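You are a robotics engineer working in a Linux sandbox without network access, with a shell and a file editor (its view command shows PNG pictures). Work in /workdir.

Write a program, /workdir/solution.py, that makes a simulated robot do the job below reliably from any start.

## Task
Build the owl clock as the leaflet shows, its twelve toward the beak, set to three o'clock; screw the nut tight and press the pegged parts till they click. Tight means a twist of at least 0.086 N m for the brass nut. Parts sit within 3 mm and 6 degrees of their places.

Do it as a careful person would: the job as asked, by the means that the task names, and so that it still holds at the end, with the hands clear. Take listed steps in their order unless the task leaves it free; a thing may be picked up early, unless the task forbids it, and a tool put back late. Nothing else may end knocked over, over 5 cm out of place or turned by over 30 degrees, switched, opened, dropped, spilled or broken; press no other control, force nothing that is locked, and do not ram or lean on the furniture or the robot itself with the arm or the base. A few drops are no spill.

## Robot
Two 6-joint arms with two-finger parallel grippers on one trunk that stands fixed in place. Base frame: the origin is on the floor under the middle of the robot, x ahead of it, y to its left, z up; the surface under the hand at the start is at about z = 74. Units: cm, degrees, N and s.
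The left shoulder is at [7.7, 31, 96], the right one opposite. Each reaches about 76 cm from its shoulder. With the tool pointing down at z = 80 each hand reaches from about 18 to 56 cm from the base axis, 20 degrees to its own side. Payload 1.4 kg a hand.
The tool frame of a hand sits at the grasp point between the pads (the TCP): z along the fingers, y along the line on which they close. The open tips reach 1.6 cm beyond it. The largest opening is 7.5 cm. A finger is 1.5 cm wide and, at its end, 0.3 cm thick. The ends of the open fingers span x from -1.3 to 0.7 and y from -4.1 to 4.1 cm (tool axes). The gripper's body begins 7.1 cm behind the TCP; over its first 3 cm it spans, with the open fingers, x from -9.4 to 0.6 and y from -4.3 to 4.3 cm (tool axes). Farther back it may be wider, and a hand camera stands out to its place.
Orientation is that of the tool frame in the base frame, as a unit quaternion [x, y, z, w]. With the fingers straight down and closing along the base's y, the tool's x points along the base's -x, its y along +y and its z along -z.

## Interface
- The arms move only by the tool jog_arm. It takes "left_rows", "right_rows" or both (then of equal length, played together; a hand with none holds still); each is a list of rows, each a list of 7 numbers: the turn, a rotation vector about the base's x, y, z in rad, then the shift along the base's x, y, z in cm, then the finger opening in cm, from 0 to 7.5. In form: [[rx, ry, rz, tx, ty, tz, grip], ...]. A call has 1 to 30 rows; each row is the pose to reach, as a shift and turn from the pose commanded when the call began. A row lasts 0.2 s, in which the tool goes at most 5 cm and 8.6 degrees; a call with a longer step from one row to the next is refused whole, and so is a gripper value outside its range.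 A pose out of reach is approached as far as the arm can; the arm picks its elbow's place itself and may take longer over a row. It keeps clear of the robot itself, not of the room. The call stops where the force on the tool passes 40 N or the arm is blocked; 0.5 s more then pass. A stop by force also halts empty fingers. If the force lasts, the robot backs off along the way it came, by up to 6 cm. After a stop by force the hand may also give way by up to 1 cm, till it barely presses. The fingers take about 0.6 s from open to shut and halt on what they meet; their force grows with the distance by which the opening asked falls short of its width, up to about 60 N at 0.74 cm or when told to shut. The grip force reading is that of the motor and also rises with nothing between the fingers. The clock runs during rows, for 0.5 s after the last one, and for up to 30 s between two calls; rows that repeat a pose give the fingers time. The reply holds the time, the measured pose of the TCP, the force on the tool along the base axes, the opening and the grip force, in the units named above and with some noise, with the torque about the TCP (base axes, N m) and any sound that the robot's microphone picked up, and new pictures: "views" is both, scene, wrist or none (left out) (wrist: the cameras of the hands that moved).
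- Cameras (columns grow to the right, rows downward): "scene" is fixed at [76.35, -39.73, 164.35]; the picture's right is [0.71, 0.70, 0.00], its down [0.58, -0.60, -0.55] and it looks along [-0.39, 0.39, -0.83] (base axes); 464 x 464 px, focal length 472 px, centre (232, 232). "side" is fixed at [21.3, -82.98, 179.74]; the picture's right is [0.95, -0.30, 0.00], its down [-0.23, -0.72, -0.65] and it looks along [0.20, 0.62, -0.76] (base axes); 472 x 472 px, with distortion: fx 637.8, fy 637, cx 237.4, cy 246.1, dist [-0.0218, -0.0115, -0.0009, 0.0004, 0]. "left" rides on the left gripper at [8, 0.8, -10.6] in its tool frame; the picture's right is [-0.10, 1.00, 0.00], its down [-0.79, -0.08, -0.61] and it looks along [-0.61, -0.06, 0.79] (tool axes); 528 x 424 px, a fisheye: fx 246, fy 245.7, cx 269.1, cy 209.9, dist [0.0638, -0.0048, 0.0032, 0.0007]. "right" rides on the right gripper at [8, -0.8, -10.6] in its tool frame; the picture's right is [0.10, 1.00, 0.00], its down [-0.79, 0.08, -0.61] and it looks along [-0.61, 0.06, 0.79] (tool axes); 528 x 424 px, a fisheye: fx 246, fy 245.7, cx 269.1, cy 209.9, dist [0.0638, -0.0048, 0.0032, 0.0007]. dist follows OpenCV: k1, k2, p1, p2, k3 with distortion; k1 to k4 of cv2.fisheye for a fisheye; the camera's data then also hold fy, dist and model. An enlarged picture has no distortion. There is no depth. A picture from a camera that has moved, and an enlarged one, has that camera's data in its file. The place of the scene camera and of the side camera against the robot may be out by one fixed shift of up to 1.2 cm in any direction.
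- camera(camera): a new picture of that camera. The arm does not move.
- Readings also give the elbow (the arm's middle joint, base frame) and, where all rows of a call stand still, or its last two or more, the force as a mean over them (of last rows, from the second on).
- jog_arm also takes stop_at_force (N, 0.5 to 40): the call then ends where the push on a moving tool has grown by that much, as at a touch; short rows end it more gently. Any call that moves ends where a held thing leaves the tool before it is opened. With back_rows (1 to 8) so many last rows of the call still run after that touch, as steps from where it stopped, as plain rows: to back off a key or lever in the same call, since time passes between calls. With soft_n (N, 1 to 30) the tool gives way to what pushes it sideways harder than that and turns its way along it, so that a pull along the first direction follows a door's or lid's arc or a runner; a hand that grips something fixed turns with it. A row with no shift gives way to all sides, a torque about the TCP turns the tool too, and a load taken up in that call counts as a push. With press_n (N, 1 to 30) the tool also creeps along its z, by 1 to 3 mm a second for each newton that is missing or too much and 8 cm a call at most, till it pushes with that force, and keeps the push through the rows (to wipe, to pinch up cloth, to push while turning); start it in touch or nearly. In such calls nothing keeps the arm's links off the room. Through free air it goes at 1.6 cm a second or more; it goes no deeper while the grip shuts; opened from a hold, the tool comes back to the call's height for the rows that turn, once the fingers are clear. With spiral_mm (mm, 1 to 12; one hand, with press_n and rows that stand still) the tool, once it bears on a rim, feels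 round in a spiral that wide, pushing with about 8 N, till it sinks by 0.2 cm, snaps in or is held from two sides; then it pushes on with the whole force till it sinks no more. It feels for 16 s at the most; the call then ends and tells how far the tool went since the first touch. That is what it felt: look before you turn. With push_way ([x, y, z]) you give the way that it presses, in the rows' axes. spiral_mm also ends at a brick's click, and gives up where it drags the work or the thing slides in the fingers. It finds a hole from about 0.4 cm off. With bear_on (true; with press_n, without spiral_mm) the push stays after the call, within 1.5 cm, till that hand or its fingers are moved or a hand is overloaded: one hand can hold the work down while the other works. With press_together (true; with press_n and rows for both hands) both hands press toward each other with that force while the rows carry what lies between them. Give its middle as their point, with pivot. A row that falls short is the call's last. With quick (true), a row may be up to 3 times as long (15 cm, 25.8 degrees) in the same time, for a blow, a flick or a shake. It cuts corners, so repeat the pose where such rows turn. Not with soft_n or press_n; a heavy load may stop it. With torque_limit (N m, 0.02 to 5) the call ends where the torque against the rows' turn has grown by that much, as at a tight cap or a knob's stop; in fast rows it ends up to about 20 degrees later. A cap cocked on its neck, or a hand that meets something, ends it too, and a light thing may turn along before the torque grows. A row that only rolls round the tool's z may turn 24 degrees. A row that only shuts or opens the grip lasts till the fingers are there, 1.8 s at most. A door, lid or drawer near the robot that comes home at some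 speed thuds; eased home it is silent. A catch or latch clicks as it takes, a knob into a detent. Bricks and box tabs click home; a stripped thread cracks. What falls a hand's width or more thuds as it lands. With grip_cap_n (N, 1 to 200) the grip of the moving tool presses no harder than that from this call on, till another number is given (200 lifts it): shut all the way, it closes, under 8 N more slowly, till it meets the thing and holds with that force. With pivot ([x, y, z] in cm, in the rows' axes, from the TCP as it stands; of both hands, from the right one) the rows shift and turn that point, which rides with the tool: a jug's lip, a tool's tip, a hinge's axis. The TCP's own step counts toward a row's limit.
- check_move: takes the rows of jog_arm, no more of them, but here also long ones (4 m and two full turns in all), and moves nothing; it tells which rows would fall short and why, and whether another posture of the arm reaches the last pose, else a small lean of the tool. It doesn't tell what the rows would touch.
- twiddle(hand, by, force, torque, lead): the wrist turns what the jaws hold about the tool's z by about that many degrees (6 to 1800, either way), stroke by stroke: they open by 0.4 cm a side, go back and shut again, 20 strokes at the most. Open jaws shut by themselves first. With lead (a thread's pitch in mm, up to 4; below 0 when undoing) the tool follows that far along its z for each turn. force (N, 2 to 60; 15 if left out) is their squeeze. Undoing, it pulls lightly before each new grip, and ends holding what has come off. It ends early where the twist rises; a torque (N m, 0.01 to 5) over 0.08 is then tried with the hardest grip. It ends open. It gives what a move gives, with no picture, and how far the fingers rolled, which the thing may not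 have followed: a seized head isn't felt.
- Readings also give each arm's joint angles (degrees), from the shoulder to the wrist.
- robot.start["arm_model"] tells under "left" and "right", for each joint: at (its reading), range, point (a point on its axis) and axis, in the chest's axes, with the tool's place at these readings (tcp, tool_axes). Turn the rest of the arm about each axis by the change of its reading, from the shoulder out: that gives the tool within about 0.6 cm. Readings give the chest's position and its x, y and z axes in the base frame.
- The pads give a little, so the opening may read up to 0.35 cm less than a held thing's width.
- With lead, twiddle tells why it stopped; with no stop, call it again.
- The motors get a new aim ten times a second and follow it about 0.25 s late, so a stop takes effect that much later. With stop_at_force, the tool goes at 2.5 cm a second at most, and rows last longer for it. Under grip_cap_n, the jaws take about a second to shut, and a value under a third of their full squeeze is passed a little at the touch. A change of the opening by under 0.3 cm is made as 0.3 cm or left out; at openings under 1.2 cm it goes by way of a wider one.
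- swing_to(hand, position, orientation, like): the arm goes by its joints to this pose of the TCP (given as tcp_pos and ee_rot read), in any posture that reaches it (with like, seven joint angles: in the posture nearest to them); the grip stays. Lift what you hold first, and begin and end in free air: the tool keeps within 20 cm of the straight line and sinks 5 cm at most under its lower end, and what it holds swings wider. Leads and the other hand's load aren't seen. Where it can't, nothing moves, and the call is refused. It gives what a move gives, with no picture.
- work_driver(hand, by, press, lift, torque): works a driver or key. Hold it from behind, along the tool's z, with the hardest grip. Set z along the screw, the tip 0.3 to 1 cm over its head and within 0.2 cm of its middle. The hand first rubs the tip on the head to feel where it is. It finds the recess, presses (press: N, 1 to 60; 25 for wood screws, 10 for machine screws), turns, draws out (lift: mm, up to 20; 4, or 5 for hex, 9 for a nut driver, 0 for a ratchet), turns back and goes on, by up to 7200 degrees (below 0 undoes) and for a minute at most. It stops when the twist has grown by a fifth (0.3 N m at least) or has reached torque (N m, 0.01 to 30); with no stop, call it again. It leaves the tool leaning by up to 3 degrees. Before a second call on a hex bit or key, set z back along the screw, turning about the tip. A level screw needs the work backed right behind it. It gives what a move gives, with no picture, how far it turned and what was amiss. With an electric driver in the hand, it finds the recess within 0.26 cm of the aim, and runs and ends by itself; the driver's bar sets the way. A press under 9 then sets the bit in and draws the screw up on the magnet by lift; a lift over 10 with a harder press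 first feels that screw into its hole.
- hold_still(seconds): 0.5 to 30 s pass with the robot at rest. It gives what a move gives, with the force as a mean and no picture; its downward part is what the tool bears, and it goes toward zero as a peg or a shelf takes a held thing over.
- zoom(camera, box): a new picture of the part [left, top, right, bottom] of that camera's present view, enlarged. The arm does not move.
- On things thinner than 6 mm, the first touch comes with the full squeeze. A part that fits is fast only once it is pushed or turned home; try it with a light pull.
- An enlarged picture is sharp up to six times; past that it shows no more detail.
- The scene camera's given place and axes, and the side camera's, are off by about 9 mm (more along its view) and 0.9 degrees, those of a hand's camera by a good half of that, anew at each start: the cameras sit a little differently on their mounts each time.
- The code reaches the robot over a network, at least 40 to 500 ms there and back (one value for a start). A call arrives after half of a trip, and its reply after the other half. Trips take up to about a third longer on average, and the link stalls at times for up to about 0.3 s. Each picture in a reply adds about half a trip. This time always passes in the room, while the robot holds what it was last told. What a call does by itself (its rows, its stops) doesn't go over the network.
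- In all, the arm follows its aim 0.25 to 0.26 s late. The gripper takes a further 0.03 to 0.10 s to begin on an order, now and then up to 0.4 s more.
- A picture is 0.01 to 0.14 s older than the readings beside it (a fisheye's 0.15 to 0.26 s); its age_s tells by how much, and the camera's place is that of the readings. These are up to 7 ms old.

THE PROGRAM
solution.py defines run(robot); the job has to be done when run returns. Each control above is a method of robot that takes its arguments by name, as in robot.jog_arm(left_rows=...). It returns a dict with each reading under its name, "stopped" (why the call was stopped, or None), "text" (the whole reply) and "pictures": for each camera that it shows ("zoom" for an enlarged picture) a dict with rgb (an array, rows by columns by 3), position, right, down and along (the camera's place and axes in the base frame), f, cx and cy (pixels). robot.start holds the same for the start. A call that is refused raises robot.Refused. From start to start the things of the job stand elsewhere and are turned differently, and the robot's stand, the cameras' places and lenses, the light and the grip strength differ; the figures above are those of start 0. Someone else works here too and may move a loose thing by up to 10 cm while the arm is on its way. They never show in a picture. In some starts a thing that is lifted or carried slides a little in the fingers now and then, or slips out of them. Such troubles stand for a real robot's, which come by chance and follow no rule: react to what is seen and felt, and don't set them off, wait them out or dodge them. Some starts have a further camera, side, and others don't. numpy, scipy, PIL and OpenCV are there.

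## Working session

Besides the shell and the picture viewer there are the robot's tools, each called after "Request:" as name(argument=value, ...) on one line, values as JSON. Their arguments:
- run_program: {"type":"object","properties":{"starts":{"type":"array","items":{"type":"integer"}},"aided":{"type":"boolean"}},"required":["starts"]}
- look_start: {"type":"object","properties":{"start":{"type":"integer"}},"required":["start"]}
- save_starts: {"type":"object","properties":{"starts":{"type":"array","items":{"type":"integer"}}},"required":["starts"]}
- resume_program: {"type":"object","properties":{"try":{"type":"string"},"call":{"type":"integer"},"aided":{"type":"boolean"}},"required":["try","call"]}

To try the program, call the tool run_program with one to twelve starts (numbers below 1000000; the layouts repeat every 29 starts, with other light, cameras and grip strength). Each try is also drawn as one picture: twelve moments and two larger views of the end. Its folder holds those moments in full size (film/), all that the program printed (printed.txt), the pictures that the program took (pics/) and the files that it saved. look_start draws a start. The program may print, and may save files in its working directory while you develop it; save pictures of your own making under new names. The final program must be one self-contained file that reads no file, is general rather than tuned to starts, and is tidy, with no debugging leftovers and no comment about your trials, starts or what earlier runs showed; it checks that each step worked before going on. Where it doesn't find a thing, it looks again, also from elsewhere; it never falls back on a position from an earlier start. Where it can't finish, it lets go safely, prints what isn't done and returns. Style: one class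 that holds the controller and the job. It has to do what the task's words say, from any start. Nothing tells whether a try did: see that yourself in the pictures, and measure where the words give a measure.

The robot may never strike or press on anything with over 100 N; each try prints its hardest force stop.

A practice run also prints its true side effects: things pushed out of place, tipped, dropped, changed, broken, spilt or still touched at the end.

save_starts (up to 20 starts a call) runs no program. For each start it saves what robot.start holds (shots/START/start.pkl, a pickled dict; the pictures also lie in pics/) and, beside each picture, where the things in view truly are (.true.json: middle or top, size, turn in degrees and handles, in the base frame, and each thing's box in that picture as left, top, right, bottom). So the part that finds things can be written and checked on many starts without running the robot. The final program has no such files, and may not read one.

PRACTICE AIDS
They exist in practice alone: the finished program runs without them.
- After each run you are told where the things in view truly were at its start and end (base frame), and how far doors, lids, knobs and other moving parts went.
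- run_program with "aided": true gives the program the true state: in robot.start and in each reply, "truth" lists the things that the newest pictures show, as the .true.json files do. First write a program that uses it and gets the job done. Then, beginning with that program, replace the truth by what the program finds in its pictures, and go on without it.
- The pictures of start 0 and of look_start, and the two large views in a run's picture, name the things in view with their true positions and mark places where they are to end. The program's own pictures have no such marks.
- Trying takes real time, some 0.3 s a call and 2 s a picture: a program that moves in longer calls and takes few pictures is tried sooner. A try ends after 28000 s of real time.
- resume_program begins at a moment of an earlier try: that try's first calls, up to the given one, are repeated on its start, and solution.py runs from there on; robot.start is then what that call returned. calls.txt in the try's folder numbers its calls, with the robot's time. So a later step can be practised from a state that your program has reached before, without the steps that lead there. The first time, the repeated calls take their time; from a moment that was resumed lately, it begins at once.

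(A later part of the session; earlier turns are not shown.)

```bash
cd /workdir && cat src/d_controller.py
```

```text
# ------------------------------------------------------------------ the controller and the job

# An arm's errors: of its base, joint zeros, sag, backlash, the tool's seat, and a rest that wanders.
BASE, ZERO, SAG, BACKLASH, SEAT, WANDER = (slice(6 * k, 6 * k + 6) for k in range(6))
ARM_SPREAD = np.r_[.7, .7, .9, np.array([.8, 1.2, .8, 1, 1, 1, 2, 2, 1.5, .01, .05, .08, .3, .3, .01,
                                         .15, .1, .06, .1, .12, .06]) * DEG,
                   .3, .3, .3, np.array([.5, .5, 4, .05, .05, .06, .1, .08, .08]) * DEG]
ARM_USUAL = np.r_[np.zeros(15), np.array([.4, .3, 0, -.2, -.1, 0, -.03, -.13, -.02]) * DEG, np.zeros(12)]
FRICTION = np.array([.5, 1.3, 1.1, .8, .75, .75]) * DEG
STIFFNESS, PLAY = np.array([80, 80, 80, 10, 10, 10]), .2 * DEG
WAYS, RUN_UP, EASE = np.array([1, 1, 1, -1, 1, 1]), 3 * DEG, FRICTION * [.4, .6, .6, .6, .4, .6]
LEAST_ELBOW = ELBOW_BEND + 12 * DEG
TUCKED = np.array([18, 116, 25]) * DEG
REGRASP_COST = 3.
HOVER, TIGHT_SPARE = .5, .6
HELD_SPREAD = np.array([.04, .06, .04, .6 * DEG, 1.5 * DEG, 1.5 * DEG])
SLID_SPREAD = np.array([.3, .08, .3, 1.5 * DEG, 8 * DEG, 3 * DEG])
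TILT_SPREAD, STEEP_TILTS = np.array([.3, .08, .08]), circle(35 * DEG, 8)
OFFSETS = np.array(list(itertools.product(np.linspace(-.36, .36, 25), repeat=2)))
JIGGLE = np.array([[0, 0, 0], [0, 0, 0], [1, 0, 0], [-1, 0, 0], [0, 1, 0], [0, -1, 0]]) * .1
CARRY_GRIP, NUT_GRIP, FIRM_GRIP = 30, 32, 55
NUT_PITCH, NUT_RUN, NUT_HOLD, NUT_TWIST = .1, .6, .36, .15
TROUBLES = InterruptedError, RuntimeError, ValueError, IndexError


@contextlib.contextmanager
def going_on():
    """Reports a setback, which is raised as an InterruptedError, and lets the work go on."""
    try:
        yield
    except InterruptedError as setback:
        print(f'Setback: {setback}.')


class OwlClockBuilder:
    """Finds the parts, carries each to its place on the board and makes it fast."""

    def __init__(self, robot):
        self.robot = robot
        self.reply = robot.start
        self.state = np.tile(ARM_USUAL, 2)
        self.spread = np.diag(np.tile(ARM_SPREAD, 2) ** 2)
        self.arms = [self.describe_arm(index, hand) for index, hand in enumerate(HANDS)]
        self.things = []
        self.board = None
        self.steps = leaflet_steps()
        self.working = self.arms[0]
        self.clicked = False
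        self.cut_short = False
        self.knocks = 0
        self.lost_at = None
        self.twists = []
        self.flaws = []
        self.known_table = None
        self.bad_spots = np.zeros((0, 2))

    # -------------------------------------------------------------- where the arms are

    def describe_arm(self, index, hand):
        start = self.robot.start
        model = start['arm_model'][hand]
        chest = np.subtract(start[hand + '_tcp_pos'], model['tcp'])
        shoulder = chest + [*model['point'][0][:2], model['point'][1][2]]
        q = self.joint_angles(hand, model['at'])
        limits = np.sort([self.joint_angles(hand, ends) for ends in np.transpose(model['range'])], axis=0)
        tool = forward(shoulder, q)
        mount = inverse(tool) @ self.camera_reading(start['pictures'][hand])
        return Record(hand=hand, shoulder=shoulder, limits=limits,
                      errors=np.arange(36) + 36 * index, q=q, aim=tool, anchored=False, pull=np.zeros(6),
                      friction=np.array([FRICTION, -FRICTION]), given_mount=mount, mount=mount,
                      gap=start[hand + '_finger_gap'], grip=7.5, holds=None, approaches=0)

    @staticmethod
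    def joint_angles(hand, readings):
        """The six joint angles, those of the mirrored right arm counted like the left arm's."""
        q = np.array(readings)[[0, 1, 3, 4, 5, 6]] * DEG
        return q if hand == 'left' else q * [-1, 1, 1, 1, -1, -1] + [0, 0, 0, 0, np.pi, 0]

    @staticmethod
    def camera_reading(picture):
        axes = np.array([picture['right'], picture['down'], picture['along']]).T
        return pose(picture['position'], Rotation.from_matrix(axes).as_matrix())

    @staticmethod
    def bending(errors, q, pull):
        """By how much the joints truly differ from their readings; pull tells which way each last went."""
        pitch = np.cumsum(q[..., 1:4], -1) - [0, ELBOW_BEND, 0]
        load = np.zeros(q.shape)
        load[..., 3:0:-1] = np.cumsum((np.sin(pitch) * [7.5, 5, 1.4])[..., ::-1], -1)
        load[..., 4] = .6 * np.cos(q[..., 4]) * np.cos(pitch[..., 2])
        return errors[ZERO] + errors[SAG] * load + errors[BACKLASH] * pull + errors[WANDER]

    def tool(self, arm, state=None, q=None):
        """Where the fingers truly are, or would be at the readings q."""
        errors = (self.state if state is None else state)[arm.errors]
        q = arm.q if q is None else q
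        chain = forward((0, 0, 0), q + self.bending(errors, q, arm.pull))
        return nudge(nudge(pose(arm.shoulder), errors[BASE]) @ chain, errors[SEAT])

    def camera(self, arm, state=None):
        return self.tool(arm, state) @ arm.mount

    def solve(self, arm, T, pull=0.):
        """The readings at which the fingers truly are at T (one pose or many), and the reach to spare."""
        errors = self.state[arm.errors]
        base, seat = nudge(pose(arm.shoulder), errors[BASE]), nudge(np.eye(4), errors[SEAT])
        bent, spare = backward(np.zeros(3), inverse(base) @ T @ inverse(seat))
        return bent - self.bending(errors, bent, pull), spare

    def joints_for(self, arm, T, pull=0.):
        return self.solve(arm, T, pull)[0]

    def room(self, arm, T):
        """How freely the arm reaches T (one pose or many): 1 or more is ample, below 0 is not at all."""
        q, spare = self.solve(arm, T)
        to_limits = np.minimum(q - arm.limits[0], arm.limits[1] - q).min(-1)
        balls = (T[..., None, :3, 3] + BALL_MIDDLES @ np.swapaxes(T[..., :3, :3], -1, -2) - arm.shoulder)[..., ::2]
        to_stand = (np.linalg.norm(np.maximum(balls - STAND_EDGE, 0), axis=-1) - BALL_RADII).min(-1)
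        return np.min([(spare - .3) / 3, (to_limits - 3 * DEG) / (12 * DEG), (to_stand - .8) / 3], axis=0)

    def note_joints(self, arm, q):
        keep = np.exp(-np.abs(q - arm.q).sum() / (40 * DEG))
        wander = arm.errors[WANDER]
        self.state[wander] *= keep
        self.spread[wander] *= keep
        self.spread[:, wander] *= keep
        self.spread[wander, wander] += (1 - keep ** 2) * ARM_SPREAD[WANDER] ** 2
        arm.pull = np.clip(arm.pull + (q - arm.q) / PLAY, -1, 1)
        arm.q = q

    def listen(self, reply):
        self.clicked |= any(line.startswith('heard') and ('snap' in line or 'click' in line)
                            for line in reply['text'].splitlines())
        return reply

    def note(self, reply):
        """Takes in the readings of a reply; the TCP's place sharpens the rounded joint angles."""
        self.reply = self.listen(reply)
        for arm in self.arms:
            q = self.joint_angles(arm.hand, reply[arm.hand + '_joint angles'])
            places = np.array([forward(arm.shoulder, q + change)[:3, 3] for change in PROBES])
            slope = (places[1:] - places[0]).T / TINY
            miss = reply[arm.hand + '_tcp_pos'] - places[0]
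            self.note_joints(arm, q + slope.T @ np.linalg.solve(slope @ slope.T + 100 * np.eye(3), miss))
            arm.gap = reply[arm.hand + '_finger_gap']
        return reply

    # -------------------------------------------------------------- moving

    @staticmethod
    def check_hold(arm):
        if arm.holds and arm.gap < arm.holds.width - .35:
            raise InterruptedError(f'the {arm.holds.kind} has left the fingers')

    def play(self, arm, aims, pressing=False, **options):
        """Commands the poses one a row, with rows put in where a step is too long."""
        rows = []
        for before, aim in zip([arm.aim] + aims, aims):
            step = step_between(before, aim)
            count = int(max(np.linalg.norm(step[:3]) / 4.8, np.linalg.norm(step[3:]) / (8.3 * DEG))) + 1
            rows += [nudge(before, step * k / count) for k in range(1, count + 1)]
        for first in range(0, len(rows), 30):
            batch = rows[first:first + 30]
            numbers = [[*turn_of(aim @ inverse(arm.aim)), *(aim - arm.aim)[:3, 3], arm.grip] for aim in batch]
            reply = self.robot.jog_arm(**{arm.hand + '_rows': np.array(numbers).tolist()}, **options)
            arm.aim = batch[-1]
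            self.note(reply)
            short_row = re.search(r'out of reach.*?row (\d+)', reply['text'])
            self.cut_short = bool(reply['stopped']) or 'out of reach' in reply['text']
            if self.cut_short:
                still_pressing = pressing and short_row and not reply['stopped']
                arm.aim = batch[int(short_row[1]) - 1] if still_pressing else forward(arm.shoulder, arm.q)
                arm.anchored = False
                break
        self.check_hold(arm)
        if reply['stopped'] and not pressing:
            self.knocks += 'force' in reply['stopped']
            raise (RuntimeError if self.knocks > 2 else InterruptedError)('the hand was stopped on its way')

    def anchor(self, arm):
        """After a call that ended early, makes the commanded pose known again by commanding the present one."""
        if arm.anchored:
            return
        here = forward(arm.shoulder, arm.q)
        try:
            reply = self.robot.swing_to(hand=arm.hand, position=here[:3, 3].tolist(),
                                        orientation=Rotation.from_matrix(here[:3, :3]).as_quat().tolist(),
                                        like=list(self.reply[arm.hand + '_joint angles']))
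        except self.robot.Refused:
            return
        arm.aim, arm.anchored = here, not reply['stopped']
        self.note(reply)

    def glide(self, arm, path, speed=3.5):
        """Follows a path of joint angles smoothly, each motor leading by its joint's friction."""
        path = np.array(path)
        path += np.outer(np.maximum(0, LEAST_ELBOW - path[:, 2]), [0, -.5, 1, -.5, 0, 0])
        path = np.array([arm.q, *np.clip(path, arm.limits[0] + 2.5 * DEG, arm.limits[1] - 2.5 * DEG)])
        places = np.array([forward(arm.shoulder, q)[:3, 3] for q in path])
        lengths = np.maximum(np.linalg.norm(np.diff(places, axis=0), axis=1),
                             np.linalg.norm(np.diff(path, axis=0), axis=1) / (2.5 * DEG))
        marks = np.r_[0, np.cumsum(lengths + 1e-6)]
        left, pace, ticks = 0., .3, []
        while left < marks[-1]:
            ticks.append(marks[-1] - left)
            left += min(pace, speed, 1.2 + np.sqrt(1.2 * (marks[-1] - left)))
            pace *= 1.6
        lead = backward(arm.shoulder, arm.aim)[0] - arm.q
        rest, aims = arm.q, []
        for tick in ticks[::-1]:
            q = np.array([np.interp(tick, marks, column) for column in path.T])
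            moving = np.abs(q - rest) > .08 * DEG
            lead = np.where(moving, np.where(q > rest, *arm.friction), lead + rest - q)
            rest = np.where(moving, q, rest)
            aims.append(forward(arm.shoulder, q + lead))
            lead = lead + q - rest
        self.play(arm, aims + aims[-1:])

    def line(self, arm, start, end):
        """Joint angles along the straight line between two true poses."""
        step = step_between(start, end)
        count = int(max(np.linalg.norm(step[:3]) / 2, np.linalg.norm(step[3:]) / (8 * DEG))) + 1
        return [self.joints_for(arm, nudge(start, step * k / count)) for k in range(1, count + 1)]

    def set_grip(self, arm, opening, **options):
        arm.grip = float(np.clip(opening, 0, 7.5))
        self.play(arm, [arm.aim], **options)

    # -------------------------------------------------------------- where the things are

    def add_thing(self, kind, place, on=None):
        """Gives a thing six slots in the filter: x, y and yaw, and a rise and two tilts that are mostly nil."""
        thing = Record(kind=kind, model=MODELS[kind], slots=len(self.state) + np.arange(6), on=None, z=TABLE,
                       tilted=False, strayed=self.lost_at is not None, done=False,
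                       taken=None, in_hand=None, slid=False, width=0.)
        self.state = np.r_[self.state, np.zeros(6)]
        self.spread = np.pad(self.spread, (0, 6))
        self.things.append(thing)
        self.put(thing, place, on)
        return thing

    def put(self, thing, place, on=None, spread=1.):
        """Takes the thing to lie level at this place, known to spread cm, on the table or on a thing."""
        local = place if on is None else inverse(self.place(on)) @ place
        thing.on, thing.z, thing.tilted = on, local[2, 3], False
        self.state[thing.slots] = local[0, 3], local[1, 3], yaw_of(local), 0, 0, 0
        self.spread[thing.slots] = self.spread[:, thing.slots] = 0
        self.loosen(thing, spread)

    def loosen(self, thing, spread):
        turn = 1e-3 if thing.kind in ROUND else spread / (8 if thing.kind == 'board' else 3)
        self.spread[thing.slots, thing.slots] += np.r_[spread, spread, turn, TILT_SPREAD * thing.tilted] ** 2

    def tilt(self, thing, place):
        """Takes the thing to lie tilted as this pose is, at a height that is known only roughly."""
        local = place if thing.on is None else inverse(self.place(thing.on)) @ place
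        tilts = unit(np.cross([0, 0, 1], local[:3, 2])) * np.arccos(min(1, local[2, 2]))
        self.state[thing.slots[[2, 4, 5]]] = yaw_of(pose(turn=-tilts) @ local), *tilts[:2]
        thing.tilted = True
        self.loosen(thing, 0)

    def place(self, thing, state=None):
        for arm in self.arms:
            if arm.holds is thing:
                return self.tool(arm, state=state) @ thing.in_hand
        x, y, yaw, rise, *tilts = (self.state if state is None else state)[thing.slots]
        local = pose((x, y, thing.z + rise), (*tilts, 0)) @ flat(yaw=yaw)
        return local if thing.on is None else self.place(thing.on, state) @ local

    def snap(self, arm, points=None):
        """A picture by the hand's camera, enlarged on the world points if some are given."""
        if points is None:
            picture = self.listen(self.robot.camera(camera=arm.hand))['pictures'][arm.hand]
        else:
            lens = self.robot.start['pictures'][arm.hand]
            size = np.array(lens['rgb'].shape[1::-1])
            pixels = np.clip(project(lens, apply(inverse(self.camera(arm)), points)), 0, size)
            half = np.clip(np.ptp(pixels, axis=0).max() / 2, 64, 150)
            middle = np.clip((pixels.max(0) + pixels.min(0)) / 2, half + 1, size - half - 1)
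            corners = [int(v) for v in np.r_[middle - half, middle + half]]
            picture = self.listen(self.robot.zoom(camera=arm.hand, box=corners))['pictures']['zoom']
        self.note_joints(arm, backward(arm.shoulder, self.camera_reading(picture) @ inverse(arm.given_mount))[0])
        return dict(picture, smooth=cv2.GaussianBlur(picture['rgb'].astype('f4'), (0, 0), .7))

    def bounds(self, thing, margin):
        """World points round a thing, that far outside it."""
        ring = stack(circle(margin, 8), 0)
        return apply(self.place(thing), (corners_of(thing.model)[:, None] + ring).reshape(-1, 3))

    @staticmethod
    def hand_screens(arm):
        """The hand and what it holds, with poses in its camera's frame."""
        hand = inverse(arm.mount)
        held = [(arm.holds.model, hand @ arm.holds.in_hand, .12)] if arm.holds else []
        return [(gripper_model(arm.gap), hand, .1), (GRIPPER_BODY, hand, .3)] + held

    def screens(self, arm, seen):
        """What may hide a thing from the arm's camera, with poses in the camera's frame."""
        back = inverse(self.camera(arm))
        near = [thing for thing in self.lying(seen) if thing is not self.board
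                and np.linalg.norm((self.place(thing) - self.place(seen))[:2, 3]) < 25]
        return (self.hand_screens(arm)[:2 if seen is arm.holds else 3]
                + [(thing.model, back @ self.place(thing), .4 if thing.kind == 'face' and not seen.on else .12)
                   for thing in near])

    @staticmethod
    def fit_floor(thing, T):
        """The covariance that the faults of a model leave in a fit at T, however sharp the picture."""
        large = thing.kind == 'board'
        depth = np.r_[inverse(T)[:3, 3], 0, 0, 0] * (.001 if large else max(.006, .012 / thing.model[0].radius))
        return np.outer(depth, depth) + np.diag(np.r_[[.012] * 3, [(.06 if large else .6) * DEG] * 3] ** 2)

    def measure(self, arm, picture, thing, span=0., near=None):
        """Fits a lying thing in a picture and, if the fit is good, updates the filter with it.

        The thing is sought up to span from where it is thought to be, or from the pose near.
        """
        guess = inverse(self.camera(arm)) @ self.place(thing)
        slots, below = arm.errors, thing
        while below:
            slots, below = np.r_[slots, below.slots], below.on
        slope = np.zeros((6, len(self.state)))
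        for slot in slots:
            state = self.state.copy()
            state[slot] += TINY
            slope[:, slot] = step_between(guess, inverse(self.camera(arm, state)) @ self.place(thing, state)) / TINY
        large, floor, screens = thing.kind == 'board', self.fit_floor(thing, guess), self.screens(arm, thing)
        start = guess if near is None else inverse(self.camera(arm)) @ near
        if span:
            turns = [0.] if thing.kind in ROUND else np.arange(-2, 3) * (1.5 if large else 6) * DEG
            start = search_plane(picture, thing.model, start, span, turns, screens)
        leeway = .3 + span + np.linalg.norm((start - guess)[:3, 3])
        loose = slope @ self.spread @ slope.T + floor
        rest = TILT_SPREAD if thing.tilted else (.02, .001, .001)
        loose += np.diag([leeway, leeway, *rest, 1e-3 if thing.kind in ROUND else .1 + leeway / 8]) ** 2
        reaches = FAR if np.sqrt(loose[2, 2]) > .3 or not (large or span) else NEAR
        fit = fit_edges(picture, thing.model, guess, loose, screens, start, reaches)
        if fit.score < .5 or fit.count < (60 if large else 14):
            return None
        for _ in range(2):
            expected = slope @ self.spread @ slope.T + floor
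            weights = np.linalg.inv(expected)
            narrowed = np.linalg.inv(fit.information + weights)
            step = narrowed @ fit.evidence
            fit.surprise = step @ weights @ step + (step - fit.step) @ fit.information @ (step - fit.step)
            if fit.surprise < 30:
                break
            log('  surprise', thing.kind, fit.surprise, fit.score, fit.count, fit.step / UNITS)
            if large and (fit.score < .62 or fit.count < 110):
                return None
            self.loosen(thing, leeway)
            self.spread[arm.errors[WANDER], arm.errors[WANDER]] += (3 * ARM_SPREAD[WANDER]) ** 2
        else:
            return None
        gain = self.spread @ slope.T @ weights
        self.state += gain @ step
        self.spread -= gain @ (expected - narrowed) @ gain.T
        self.spread = (self.spread + self.spread.T) / 2
        return fit

    def mind_tab(self, arm, picture, part):
        """Turns the loose movement's square by quarters, so that its tab lies where the picture shows it."""
        seen = inverse(self.camera(arm)) @ self.place(part)
        marks = tab_marks(picture, seen, self.screens(arm, part))
        log('tab', marks * 100)
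        self.state[part.slots[2]] += np.argmax(marks * [1.3, 1, 1, 1]) * np.pi / 2

    def measure_held(self, arm, picture=None):
        """Fits the held part in a picture: as it was taken, unless it fits clearly better as having slid."""
        def fit_with(spread, starts, reaches):
            freedom = to_part @ np.diag(spread ** 2) @ to_part.T + floor / 2
            if part.kind in ROUND:
                freedom[5] = freedom[:, 5] = [0, 0, 0, 0, 0, 1e-8]
            fit = max((fit_edges(picture, part.model, guess, freedom + floor, screens, hand @ start, reaches)
                       for start in starts), key=lambda fit: fit.score)
            weighed = np.linalg.solve(freedom + floor, fit.step)
            fit.in_hand = nudge(part.taken, freedom @ weighed)
            blade = fit.good[(fit.edges.body == BLADE) & (part.kind in POINTERS)]
            fit.score *= fit.count >= 14 and fit.step @ weighed < 20 and 2 * blade.sum() >= len(blade)
            return fit

        part, hand = arm.holds, inverse(arm.mount)
        picture = picture or self.snap(arm, self.bounds(part, 1))
        guess, to_part = hand @ part.taken, np.kron(np.eye(2), part.taken[:3, :3].T)
        floor, screens = self.fit_floor(part, guess), self.screens(arm, part)
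        fit = max((fit_with(HELD_SPREAD, [part.in_hand], reaches) for reaches in (NEAR[2:], NEAR)),
                  key=lambda fit: fit.score)
        if fit.score < .85:
            slid = fit_with(SLID_SPREAD, [pose((x, 0, z), (0, tilt * DEG, 0)) @ part.taken for x in (-.5, 0, .5)
                                          for z in (0, .5) for tilt in (-10, 0, 10)], FAR)
            if slid.score > max(.5, fit.score + .12):
                log('SLID', part.kind, step_between(inverse(part.taken), inverse(slid.in_hand)) / UNITS, fit.score, slid.score)
                fit, part.taken, part.slid = slid, slid.in_hand, True
        if fit.score < .5:
            return None
        part.in_hand = fit.in_hand
        return fit

    def calibrate_camera(self, arm):
        """Finds how the camera sits on the hand from pictures of the fingers."""
        given = inverse(arm.given_mount)
        spread = np.diag([.5, .5, .5, .007, .007, .007]) ** 2
        information, evidence, start = np.linalg.inv(spread), np.zeros(6), None
        for opening in (7.5, 4.5, 2):
            self.set_grip(arm, opening)
            model = gripper_model(arm.gap)
            tips = apply(self.tool(arm), stack(circle(arm.gap / 2 + 2), 0))
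            picture = self.snap(arm, None if start is None else tips)
            fit = fit_edges(picture, model, given, spread, [(GRIPPER_BODY, given, .5)], start,
                            (25, *FAR) if start is None else NEAR)
            if fit.score > .5:
                information, evidence = information + fit.information, evidence + fit.evidence
                start = nudge(given, np.linalg.solve(information, evidence))
                arm.mount = inverse(start)
        self.set_grip(arm, 7.5)
```

```bash
cd /workdir && cat src/e_planning.py
```

```text
    # -------------------------------------------------------------- keeping clear

    def lying(self, without=None):
        return [thing for thing in self.things
                if thing is not without and all(thing is not arm.holds for arm in self.arms)]

    def relief(self, without=None, margin=.25):
        """A map of the heights of the lying things, each grown by the margin."""
        heights = np.full(MAP_SHAPE, TABLE, 'f4')
        solids = [(apply(self.place(thing), body.corners), body.opaque) for thing in self.lying(without)
                  if without is None or thing.on is not without for body in thing.model]
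        for corners, filled in sorted(solids, key=lambda item: item[0][:, 2].max()):
            outline = cv2.convexHull(map_cells(corners).astype('i4')[:, ::-1].copy())
            cv2.drawContours(heights, [outline], 0, float(corners[:, 2].max()), cv2.FILLED if filled else 1)
        return grown(heights, margin)

    @staticmethod
    def gaps(heights, tools, points):
        """How far points, riding with one tool pose or many, stay above a map of heights."""
        world = points @ np.swapaxes(tools[..., :3, :3], -1, -2) + tools[..., None, :3, 3]
        cells = map_cells(world)
        return world[..., 2] - heights[cells[..., 0], cells[..., 1]]

    def clearance(self, heights, tools, points):
        return self.gaps(heights, tools, points).min(-1)

    @staticmethod
    def hand_points(arm, *gaps):
        """Points on the fingers at these openings, on the gripper's body and on the camera, in the tool's frame."""
        return np.vstack([finger_points(*gaps), GRIPPER_FRONT, apply(arm.mount, stack(box(0, 0, 1.3), -2.6, -1.3, 0))])

    def load_points(self, arm):
        """Points on the hand and on what it holds, in the tool's frame."""
        points = self.hand_points(arm, arm.gap, arm.grip)
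        if arm.holds is None:
            return points
        return np.vstack([points] + [apply(arm.holds.in_hand, body.points[::4]) for body in arm.holds.model])

    def park(self, arm):
        self.travel(arm, upright(27, arm.shoulder[1] * 1.5, 94, np.sign(arm.shoulder[1]) * 35 * DEG), 88)

    def use(self, arm):
        """Gives this arm the table: the other one goes aside. Its stops may have reset this arm's command."""
        if self.working is not arm:
            self.park(self.working)
            self.working, arm.anchored = arm, False

    def drawn_in(self, arm, q):
        """A posture with the hand drawn in till it can swing across in front of the leaflet behind the board."""
        span = 4.5
        if arm.holds:
            span = max(span, np.linalg.norm(apply(arm.holds.in_hand, corners_of(arm.holds.model)), axis=1).max())
        limit = self.bounds(self.board, 3)[:, 0].max() - span if self.board else np.inf
        postures = np.linspace(q, [q[0], *TUCKED, *q[4:]], 21)
        return next((posture for posture in postures if self.tool(arm, q=posture)[0, 3] < limit), postures[-1])

    def route(self, arm, goal, height):
        """The joints' path that rises over what lies on the way, swings across and comes down to the goal."""
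        start = self.tool(arm)
        q0, q1 = arm.q, self.joints_for(arm, goal)
        stations, heights = np.array([q0, q1]), self.relief(margin=1.5)
        if np.linalg.norm((goal - start)[:2, 3]) > 6:
            stations = np.array([q0, self.drawn_in(arm, q0), self.drawn_in(arm, q1), q1])
            heights = np.maximum(heights, TABLE + (2.9 if arm.holds else 6.4))
        marks = np.r_[0, np.cumsum(np.abs(np.diff(stations, axis=0)).max(1) + 1e-6)]
        shares = np.linspace(0, 1, int(marks[-1] / (2 * DEG)) + 2)
        postures = np.transpose([np.interp(shares * marks[-1], marks, joint) for joint in stations.T])
        swing = np.array([forward(arm.shoulder, q) for q in postures])
        swing[:, :3, 3] += np.c_[1 - shares, shares] @ np.array([start - swing[0], goal - swing[-1]])[:, :3, 3]
        above = self.clearance(heights, swing, self.load_points(arm))
        height = max(height, (swing[:, 2, 3] - above).max() + 1.3)
        swing[:, 2, 3] = np.interp(shares, (0, 1), (max(height, start[2, 3]), max(height, goal[2, 3])))
        first, last = (raised(T, max(0, height - T[2, 3])) for T in (start, goal))
        return [*self.line(arm, start, first), *self.joints_for(arm, swing[1:-1]), self.joints_for(arm, last),
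                *self.line(arm, last, goal)]

    def travel(self, arm, goal, height=0.):
        """Takes the hand to a goal. Where the arm falls short, it draws in and sets out anew."""
        self.use(arm)
        arm.approaches = 0
        for _ in range(3):
            self.anchor(arm)
            self.glide(arm, self.route(arm, goal, height))
            if not self.cut_short:
                return
            self.anchor(arm)
            self.glide(arm, [arm.q + np.array([0, -14, 12, 2, 0, 0]) * DEG])
        raise InterruptedError('the arm does not get to where it is needed')

    def shift(self, arm, goal, speed=3.5):
        """Goes straight to the goal."""
        self.glide(arm, self.line(arm, self.tool(arm), goal), speed)

    def rise(self, arm, height):
        self.shift(arm, raised(self.tool(arm), height))

    # -------------------------------------------------------------- fine moves

    def play_joints(self, arm, aims, pressing=False):
        aims = np.clip(aims, arm.limits[0] + 1.5 * DEG, arm.limits[1] - 1.5 * DEG)
        self.play(arm, [forward(arm.shoulder, q) for q in aims], pressing)

    def slopes(self, arm, q):
        """How fast the tool rises as each joint turns."""
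        heights = np.array([self.tool(arm, q=q + change)[2, 3] for change in PROBES])
        return (heights[1:] - heights[0]) / TINY

    def approach(self, arm, goal, height):
        """Backs off upward and comes to stand a height above a goal, by the shoulder alone short of it.

        Every joint arrives from its usual side, so that its friction and backlash are known.
        """
        if not arm.anchored:
            self.rise(arm, 1)
            self.anchor(arm)
        if np.linalg.norm(step_between(self.tool(arm), goal)[3:5]) > 3.5 * DEG:
            log('re-aim', step_between(self.tool(arm), goal) / UNITS)
            self.rise(arm, 1.5)
            self.shift(arm, raised(goal, height + 2))
        side = (WAYS < 0).astype(int), np.arange(6)
        q = self.joints_for(arm, goal, WAYS)
        q[1] += height / self.slopes(arm, q)[1]
        end = q + arm.friction[side]
        away = end - WAYS * (RUN_UP + 2 * FRICTION)
        rising = np.where([0, 1, 1, 0, 0, 0], away, backward(arm.shoulder, arm.aim)[0])
        arm.approaches += 1
        rest = end - WAYS * EASE
        self.play_joints(arm, [rising, away, away, *np.linspace(end - WAYS * RUN_UP, end, 6), end, rest, rest])
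        if self.cut_short:
            raise InterruptedError('the arm has no room to work')
        arm.pull = WAYS
        note('approach', (q - arm.q) / DEG, self.landing(arm, goal))
        learned = arm.friction[side] + np.clip(q - arm.q, -.8 * DEG, .8 * DEG) / min(8, .7 + arm.approaches)
        arm.friction[side] = np.clip(learned, WAYS * FRICTION - 1.3 * DEG, WAYS * FRICTION + 1.3 * DEG)

    def landing(self, arm, goal, load=np.eye(4)):
        """How far off the tool, or a load in it, will be when the shoulder alone has brought it down to a goal."""
        q = arm.q.copy()
        for _ in range(2):
            q[1] += (goal - self.tool(arm, q=q) @ load)[2, 3] / self.slopes(arm, q)[1]
        return (self.tool(arm, q=q) @ load - goal)[:2, 3]

    def dip(self, arm, depth):
        """Lowers the tool by the shoulder alone, while friction holds the other joints."""
        rest = backward(arm.shoulder, arm.aim)[0]
        end = rest.copy()
        end[1] = max(rest[1], arm.q[1] + arm.friction[0, 1]) - depth / self.slopes(arm, arm.q)[1]
        self.play_joints(arm, [*np.linspace(rest, end, 7)[1:], end])

    def come_down(self, arm, goal, height, wide=.2, deep=.33):
        """After an approach, lowers the tool to the goal; anew where it would land too wide or has sunk too deep."""
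        for attempt in range(9):
            if np.linalg.norm(self.landing(arm, goal)) < wide + .025 * attempt:
                for share in (.9, 1, 1):
                    depth = (self.tool(arm) - goal)[2, 3]
                    if depth > .07:
                        self.dip(arm, share * depth - max(0, depth - 2) / 5)
                note('down', (goal - self.tool(arm))[:3, 3])
                if (goal - self.tool(arm))[2, 3] < deep:
                    return
            self.approach(arm, goal, height)
        raise InterruptedError('the hand does not settle where it should')

    def strain(self, arm, force, q):
        """By how much each motor has to be set off from its joint to press straight down with a force."""
        return -force * self.slopes(arm, q) / 100 / STIFFNESS

    def push(self, arm, force):
        lead = np.where(WAYS > 0, *arm.friction) * [.4, 1, 1, 1, .4, .4]
        start, end = backward(arm.shoulder, arm.aim)[0], arm.q + lead + self.strain(arm, force, arm.q)
        self.play_joints(arm, [*np.linspace(start, end, 5)[1:], end], pressing=True)

    def relax(self, arm):
        """Takes the push off."""
        self.play_joints(arm, np.linspace(backward(arm.shoulder, arm.aim)[0], arm.q, 5)[1:], pressing=True)

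    # -------------------------------------------------------------- planning

    def eased(self, part):
        """A part's place, but higher if it lies tilted: a fingertip may then graze the ground."""
        return raised(self.place(part), .3 * part.tilted)

    def opening(self, part, grasp):
        """The widest opening with which the fingers come down round a part, clear of the things beside it."""
        for spare in (6.5, 5., 3.5, 2., 1.1)[0 if part.kind == 'movement' else 3:]:
            gap, heights = min(7.5, grasp.width + spare), self.relief(part, min(.5, spare / 4))
            if self.clearance(heights, self.eased(part) @ grasp.tool, finger_points(gap)) > .05:
                return gap
        return grasp.width + TIGHT_SPARE

    def grasp_costs(self, arm, grasps, places, maps, spare):
        """For a part lying at each of the places, what each grasp costs; inf where it can't be done."""
        tools = places[..., None, :, :] @ np.array([grasp.tool for grasp in grasps])
        room = np.minimum(self.room(arm, tools), self.room(arm, raised(tools, 3)) + .1)
        costs = np.where(room > 0, 4 * (1 - np.minimum(room, 1)) ** 2, np.inf)
        for index, grasp in enumerate(grasps):
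            points = self.hand_points(arm, grasp.width, min(7.5, grasp.width + spare))
            for heights, penalty in zip(maps, (np.inf, 1.5)):
                open_ = np.isfinite(costs[..., index])
                if open_.any():
                    blocked = self.clearance(heights, tools[..., index, :, :][open_], points) < .05
                    costs[..., index][open_] += np.where(blocked, penalty, 0)
        return costs

    @staticmethod
    def fitting_costs(grasps):
        return np.array([grasp.cost + ((grasp.lean / DEG - 5) / 10) ** 2 for grasp in grasps])

    def goal_of(self, job):
        """Where a step's part belongs. The parts on the shaft are centred on the movement."""
        goal = self.place(self.board) @ job.place
        if job.top > 6:
            goal[:2, 3] = self.place(self.named('movement')[0])[:2, 3]
        return goal

    def named(self, kind):
        return [thing for thing in self.things if own_kind(thing.kind) == kind]

    def placing_costs(self, arm, job, part):
        """What each grasp costs at a step's place, and the turn that a round part should have there."""
        grasps = GRASPS[job.kind]
        maps = [self.relief(part, margin) for margin in (.2, .5)]
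        costs = self.grasp_costs(arm, grasps, self.goal_of(job)[None], maps, .9)[0]
        costs += self.fitting_costs(grasps)
        if job.kind == 'nut':
            strokes = self.plan_strokes(self.goal_of(job))
            costs += [abs(wrap(self.heading(self.goal_of(job) @ grasp.tool) - strokes.start + .3))
                      if strokes.arm is arm and strokes.lean == grasp.lean else np.inf for grasp in grasps]
        turns = np.zeros(len(grasps))
        if job.kind in ROUND:
            best = costs.reshape(-1, len(LEANS)).argmin(0) * len(LEANS) + np.arange(len(LEANS))
            best = np.resize(best, len(grasps))
            turns = np.array([grasps[b].heading - grasp.heading for b, grasp in zip(best, grasps)])
            costs = costs[best]
        return costs, turns

    def inland(self, place):
        """How far a pose lies inside the stretch of table on which the things were found."""
        return cv2.pointPolygonTest(self.known_table, place[:2, 3].tolist(), True)

    def free_spots(self, part, yaws):
        """Poses on the table, between the things, where the part could be laid down, and if possible none failed."""
        spots = np.array([flat(x, y, TABLE, yaw) for x in np.arange(24, 56, 2.) for y in np.arange(-34, 56, 2.)
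                          if self.inland(flat(x, y)) > 3 for yaw in yaws])
        points = np.vstack([body.points[::3] for body in part.model] + [np.zeros((1, 3))]) * [1, 1, 0]
        free = self.clearance(self.relief(part, 1.6), spots, points) > -.01
        good = free & np.all(np.linalg.norm(spots[:, None, :2, 3] - self.bad_spots, axis=2) > 6, axis=1)
        return spots[good if good.any() else free]

    def surroundings(self, part):
        """The maps of heights that a hand at a part must and should keep clear of."""
        return [self.relief(part, margin) for margin in (.3, .9)]

    def picking_costs(self, arm, job, part, maps):
        """What each grasp costs where the part lies. Once dragging has been tried, tight ones are allowed."""
        grasps, here = GRASPS[part.kind], self.eased(part)
        tries = [sum(hand is arm and tried is grasp for hand, tried in job.tried) for grasp in grasps]
        costs = self.grasp_costs(arm, grasps, here[None], maps, 1.1)[0]
        if job.drags:
            tight = self.grasp_costs(arm, grasps, here[None], [self.relief(part, 0)], TIGHT_SPARE)[0]
            costs = np.minimum(costs, tight + 12)
        return costs + 1.5 * np.array(tries)

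    def plan(self, job, part):
        """The cheapest next move for a part: to its place, or to a spot where it can be taken anew."""
        if part.kind != job.kind:
            return min((self.plan_righting(arm, job, part) for arm in self.arms), key=lambda plan: plan.cost)
        grasps, here, maps = GRASPS[job.kind], self.place(part), self.surroundings(part)
        plans, picks, ends = [], [], []
        for arm in self.arms:
            picking = self.picking_costs(arm, job, part, maps)
            placing, turns = self.placing_costs(arm, job, part)
            best = (picking + placing).argmin()
            plans.append(Record(cost=picking[best] + placing[best], arm=arm, part=part, grasp=grasps[best],
                                turn=turns[best], spot=None))
            picking += [grasp.cost / 3 + (grasp.lean / DEG / 35) ** 2 + 2 * (grasp.lean > 48 * DEG) for grasp in grasps]
            picks += [(picking[k], arm, grasps[k]) for k in picking.argsort()[:5] if np.isfinite(picking[k])]
            ends += [(placing[k], arm, grasps[k]) for k in placing.argsort()[:24] if np.isfinite(placing[k])]
        least = min((end[0] for end in ends), default=np.inf) + REGRASP_COST
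        if picks and min(plan.cost for plan in plans) > least:
            spots = self.free_spots(part, [0] if part.kind in ROUND else np.arange(0, 360, 20) * DEG)
            onward = np.min([cost + self.grasp_costs(arm, [grasp], spots, maps, 1.1)[:, 0]
                             for cost, arm, grasp in ends], axis=0)
            onward += np.linalg.norm(spots[:, :2, 3] - here[:2, 3], axis=1) / 60
            order = onward.argsort()[:400]
            for cost, arm, grasp in picks:
                yaws = np.arange(0, 360, 30) * DEG if job.kind in ROUND else np.zeros(1)
                turned = spots[order, None] @ spin(2, yaws)
                total = cost + onward[order, None] + self.grasp_costs(arm, [grasp], turned, maps, 1.1)[..., 0]
                best = np.unravel_index(total.argmin(), total.shape)
                plans.append(Record(cost=total[best] + REGRASP_COST, arm=arm, part=part, grasp=grasp,
                                    turn=0., spot=turned[best]))
        return min(plans, key=lambda plan: plan.cost)

    def plan_righting(self, arm, job, part):
        """The move that turns a fallen part toward upright by a quarter or more, or else lays it better for that."""
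        maps, grasps = self.surroundings(part), GRASPS[part.kind]
        picking = self.picking_costs(arm, job, part, maps) + [grasp.cost for grasp in grasps]
        turning = np.array([grasp.lean < 0 for grasp in grasps])
        spots = self.free_spots(part, np.arange(0, 360, 20) * DEG)
        distances, plans = np.linalg.norm((spots - self.place(part))[:, :2, 3], axis=1), []
        for best in (np.where(turning == wanted, picking, np.inf).argmin() for wanted in (True, False)):
            grasp = grasps[best]
            ends, again = [grasp], grasps[0]
            if turning[best]:
                leans = SETTING_LEANS if job.kind in FLAT else SETTING_LEANS[:1]
                ends, again = [setting_grasp(part.model, grasp, lean) for lean in leans], grasp
            costs = self.grasp_costs(arm, [*ends, again], spots, maps, 1.1)
            later = costs[:, -1].clip(0, 3) if turning[best] else 2 * costs[:, -1] + 7
            costs = costs[:, :-1] + (later + distances / 30)[:, None] - .5 * np.arange(len(ends))
            spot, end = np.unravel_index(costs.argmin(), costs.shape)
            plans.append(Record(cost=picking[best] + costs.min(), arm=arm, part=part, grasp=grasp,
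                                spot=spots[spot] @ ends[end].tool @ inverse(grasp.tool)))
        return min(plans, key=lambda plan: plan.cost)

    def plan_sweep(self, corners, ways, height, part=None):
        """The arm and the tool's two end poses for pushing a thing at a height, in the freest of some directions."""
        heights, plans = self.relief(part, .5), []
        ground = (corners[:, 2] - self.gaps(self.relief(part, 0), np.eye(4), corners)).min()
        touches, top = touch_table(0, 0, ground + height, 0.), corners[corners[:, 2] > corners[:, 2].max() - .9]
        for way, arm in itertools.product(ways, self.arms):
            along = flat(*top.mean(0)[:2], 0, way)
            behind = apply(inverse(along), corners)[:, 0].min()
            places = np.array([along @ flat(behind + ahead) for ahead in (-2, 0, 2.5)])
            crowd = (self.gaps(heights, pose(3 * along[:3, 0]), corners) < -.3).mean()
            crowd += np.clip(-self.inland(along @ flat(4)) / 3, 0, 2)
            costs = self.grasp_costs(arm, touches, places, [heights], 0).max(0)
            costs += [6 * crowd + 2 * abs(np.cos(touch.heading)) + touch.lean ** 2 for touch in touches]
            start, end = places[::2] @ touches[costs.argmin()].tool
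            plans.append(Record(cost=costs.min(), arm=arm, way=way, start=start, end=end))
        return min(plans, key=lambda plan: plan.cost)

    def plan_drag(self, job, part):
        """The arm, the touch and the free way by which a part is best slid to where it can be taken, or None."""
        here, grasps, maps = self.place(part), GRASPS[part.kind], self.surroundings(part)
        footprint = np.vstack([body.points[::3] for body in part.model]) * [1, 1, 0]
        bare, plans = self.relief(part, 0), []
        for way in np.arange(0, 360, 20) * DEG:
            spots = np.array([pose(length * flat(yaw=way)[:3, 0]) @ here for length in range(15)])
            overlaps = (self.gaps(bare, spots, footprint) < -.3).sum(1)
            inland = np.array([self.inland(spot) for spot in spots])
            spots = spots[np.logical_and.accumulate((overlaps <= overlaps[0] + 1) & (inland > min(inland[0], 0) - 1))]
            spots = spots[::2]
            if len(spots) < 2:
                continue
            ease = np.min([np.minimum((self.grasp_costs(arm, grasps, raised(spots, .3 * part.tilted), maps, 1.1)
                                       + self.fitting_costs(grasps) / 3).min(1),
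                                      8 + np.linalg.norm(spots[:, :2, 3] - arm.shoulder[:2], axis=1) / 8)
                           for arm in self.arms], axis=0)
            ends = 2 * ease + .2 * np.arange(len(spots)) + 4 * sum(abs(wrap(way - tried)) < .5 for tried in job.drags)
            ends[2:] += 2 * np.logical_or.accumulate(self.clearance(maps[1], spots[2:], footprint) < -.3)
            touches = drag_touches(part.model, way - yaw_of(here))
            for arm in self.arms:
                costs = np.maximum.accumulate(self.grasp_costs(arm, touches, spots, maps, 0)) + ends[:, None]
                costs = costs[1:] + [touch.cost for touch in touches]
                spot, touch = np.unravel_index(costs.argmin(), costs.shape)
                plans.append(Record(cost=costs.min(), arm=arm, touch=touches[touch], way=way, spot=spots[spot + 1]))
        return min((plan for plan in plans if np.isfinite(plan.cost)), key=lambda plan: plan.cost, default=None)

    def working_costs(self, places):
        """For the board at each of the places, how hard its pegs are to reach."""
        return sum(np.min([self.grasp_costs(arm, GRASPS[job.kind], places @ job.place, [], 0)
                           + self.fitting_costs(GRASPS[job.kind]) for arm in self.arms], axis=(0, 2)).clip(0, 99)
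                   for job in self.steps if job.kind != 'face' and job.part is None)

    def plan_board_shift(self):
        """The arm, grasp and spot for a small shift of the board that brings far pegs within reach, or None."""
        here, grasps, heights = self.place(self.board), GRASPS['board'], self.relief(self.board, .8)
        present = self.working_costs(here[None])[0]
        log('working cost', present)
        if present < 70:
            return None
        middle = flat(*middle_of(self.board.model))
        outline = np.vstack([body.points[::3] for body in self.board.model[:4]]) * [1, 1, 0]
        ways = np.array([[here @ middle @ flat(share * x, share * y, 0, share * turn * DEG) @ inverse(middle)
                          for share in (.4, .7, 1)] for x, y in np.vstack([circle(4, 12), circle(2, 6), [0, 0]])
                         for turn in range(-24, 25, 8)])
        spots = ways[self.clearance(heights, ways, outline).min(1) > -.01, -1]
        if not len(spots):
            return None
        costs = np.array([self.grasp_costs(arm, grasps, spots, [heights], 1.1)
                          + self.grasp_costs(arm, grasps, here[None], [heights], 1.1) for arm in self.arms])
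        costs += self.fitting_costs(grasps) / 3 + self.working_costs(spots)[:, None]
        arm, spot, grasp = np.unravel_index(costs.argmin(), costs.shape)
        log('after shift', costs.min(), six(inverse(here @ middle) @ spots[spot] @ middle), grasps[grasp].lean / DEG)
        return Record(arm=self.arms[arm], grasp=grasps[grasp], spot=spots[spot]) if costs.min() < present else None
```

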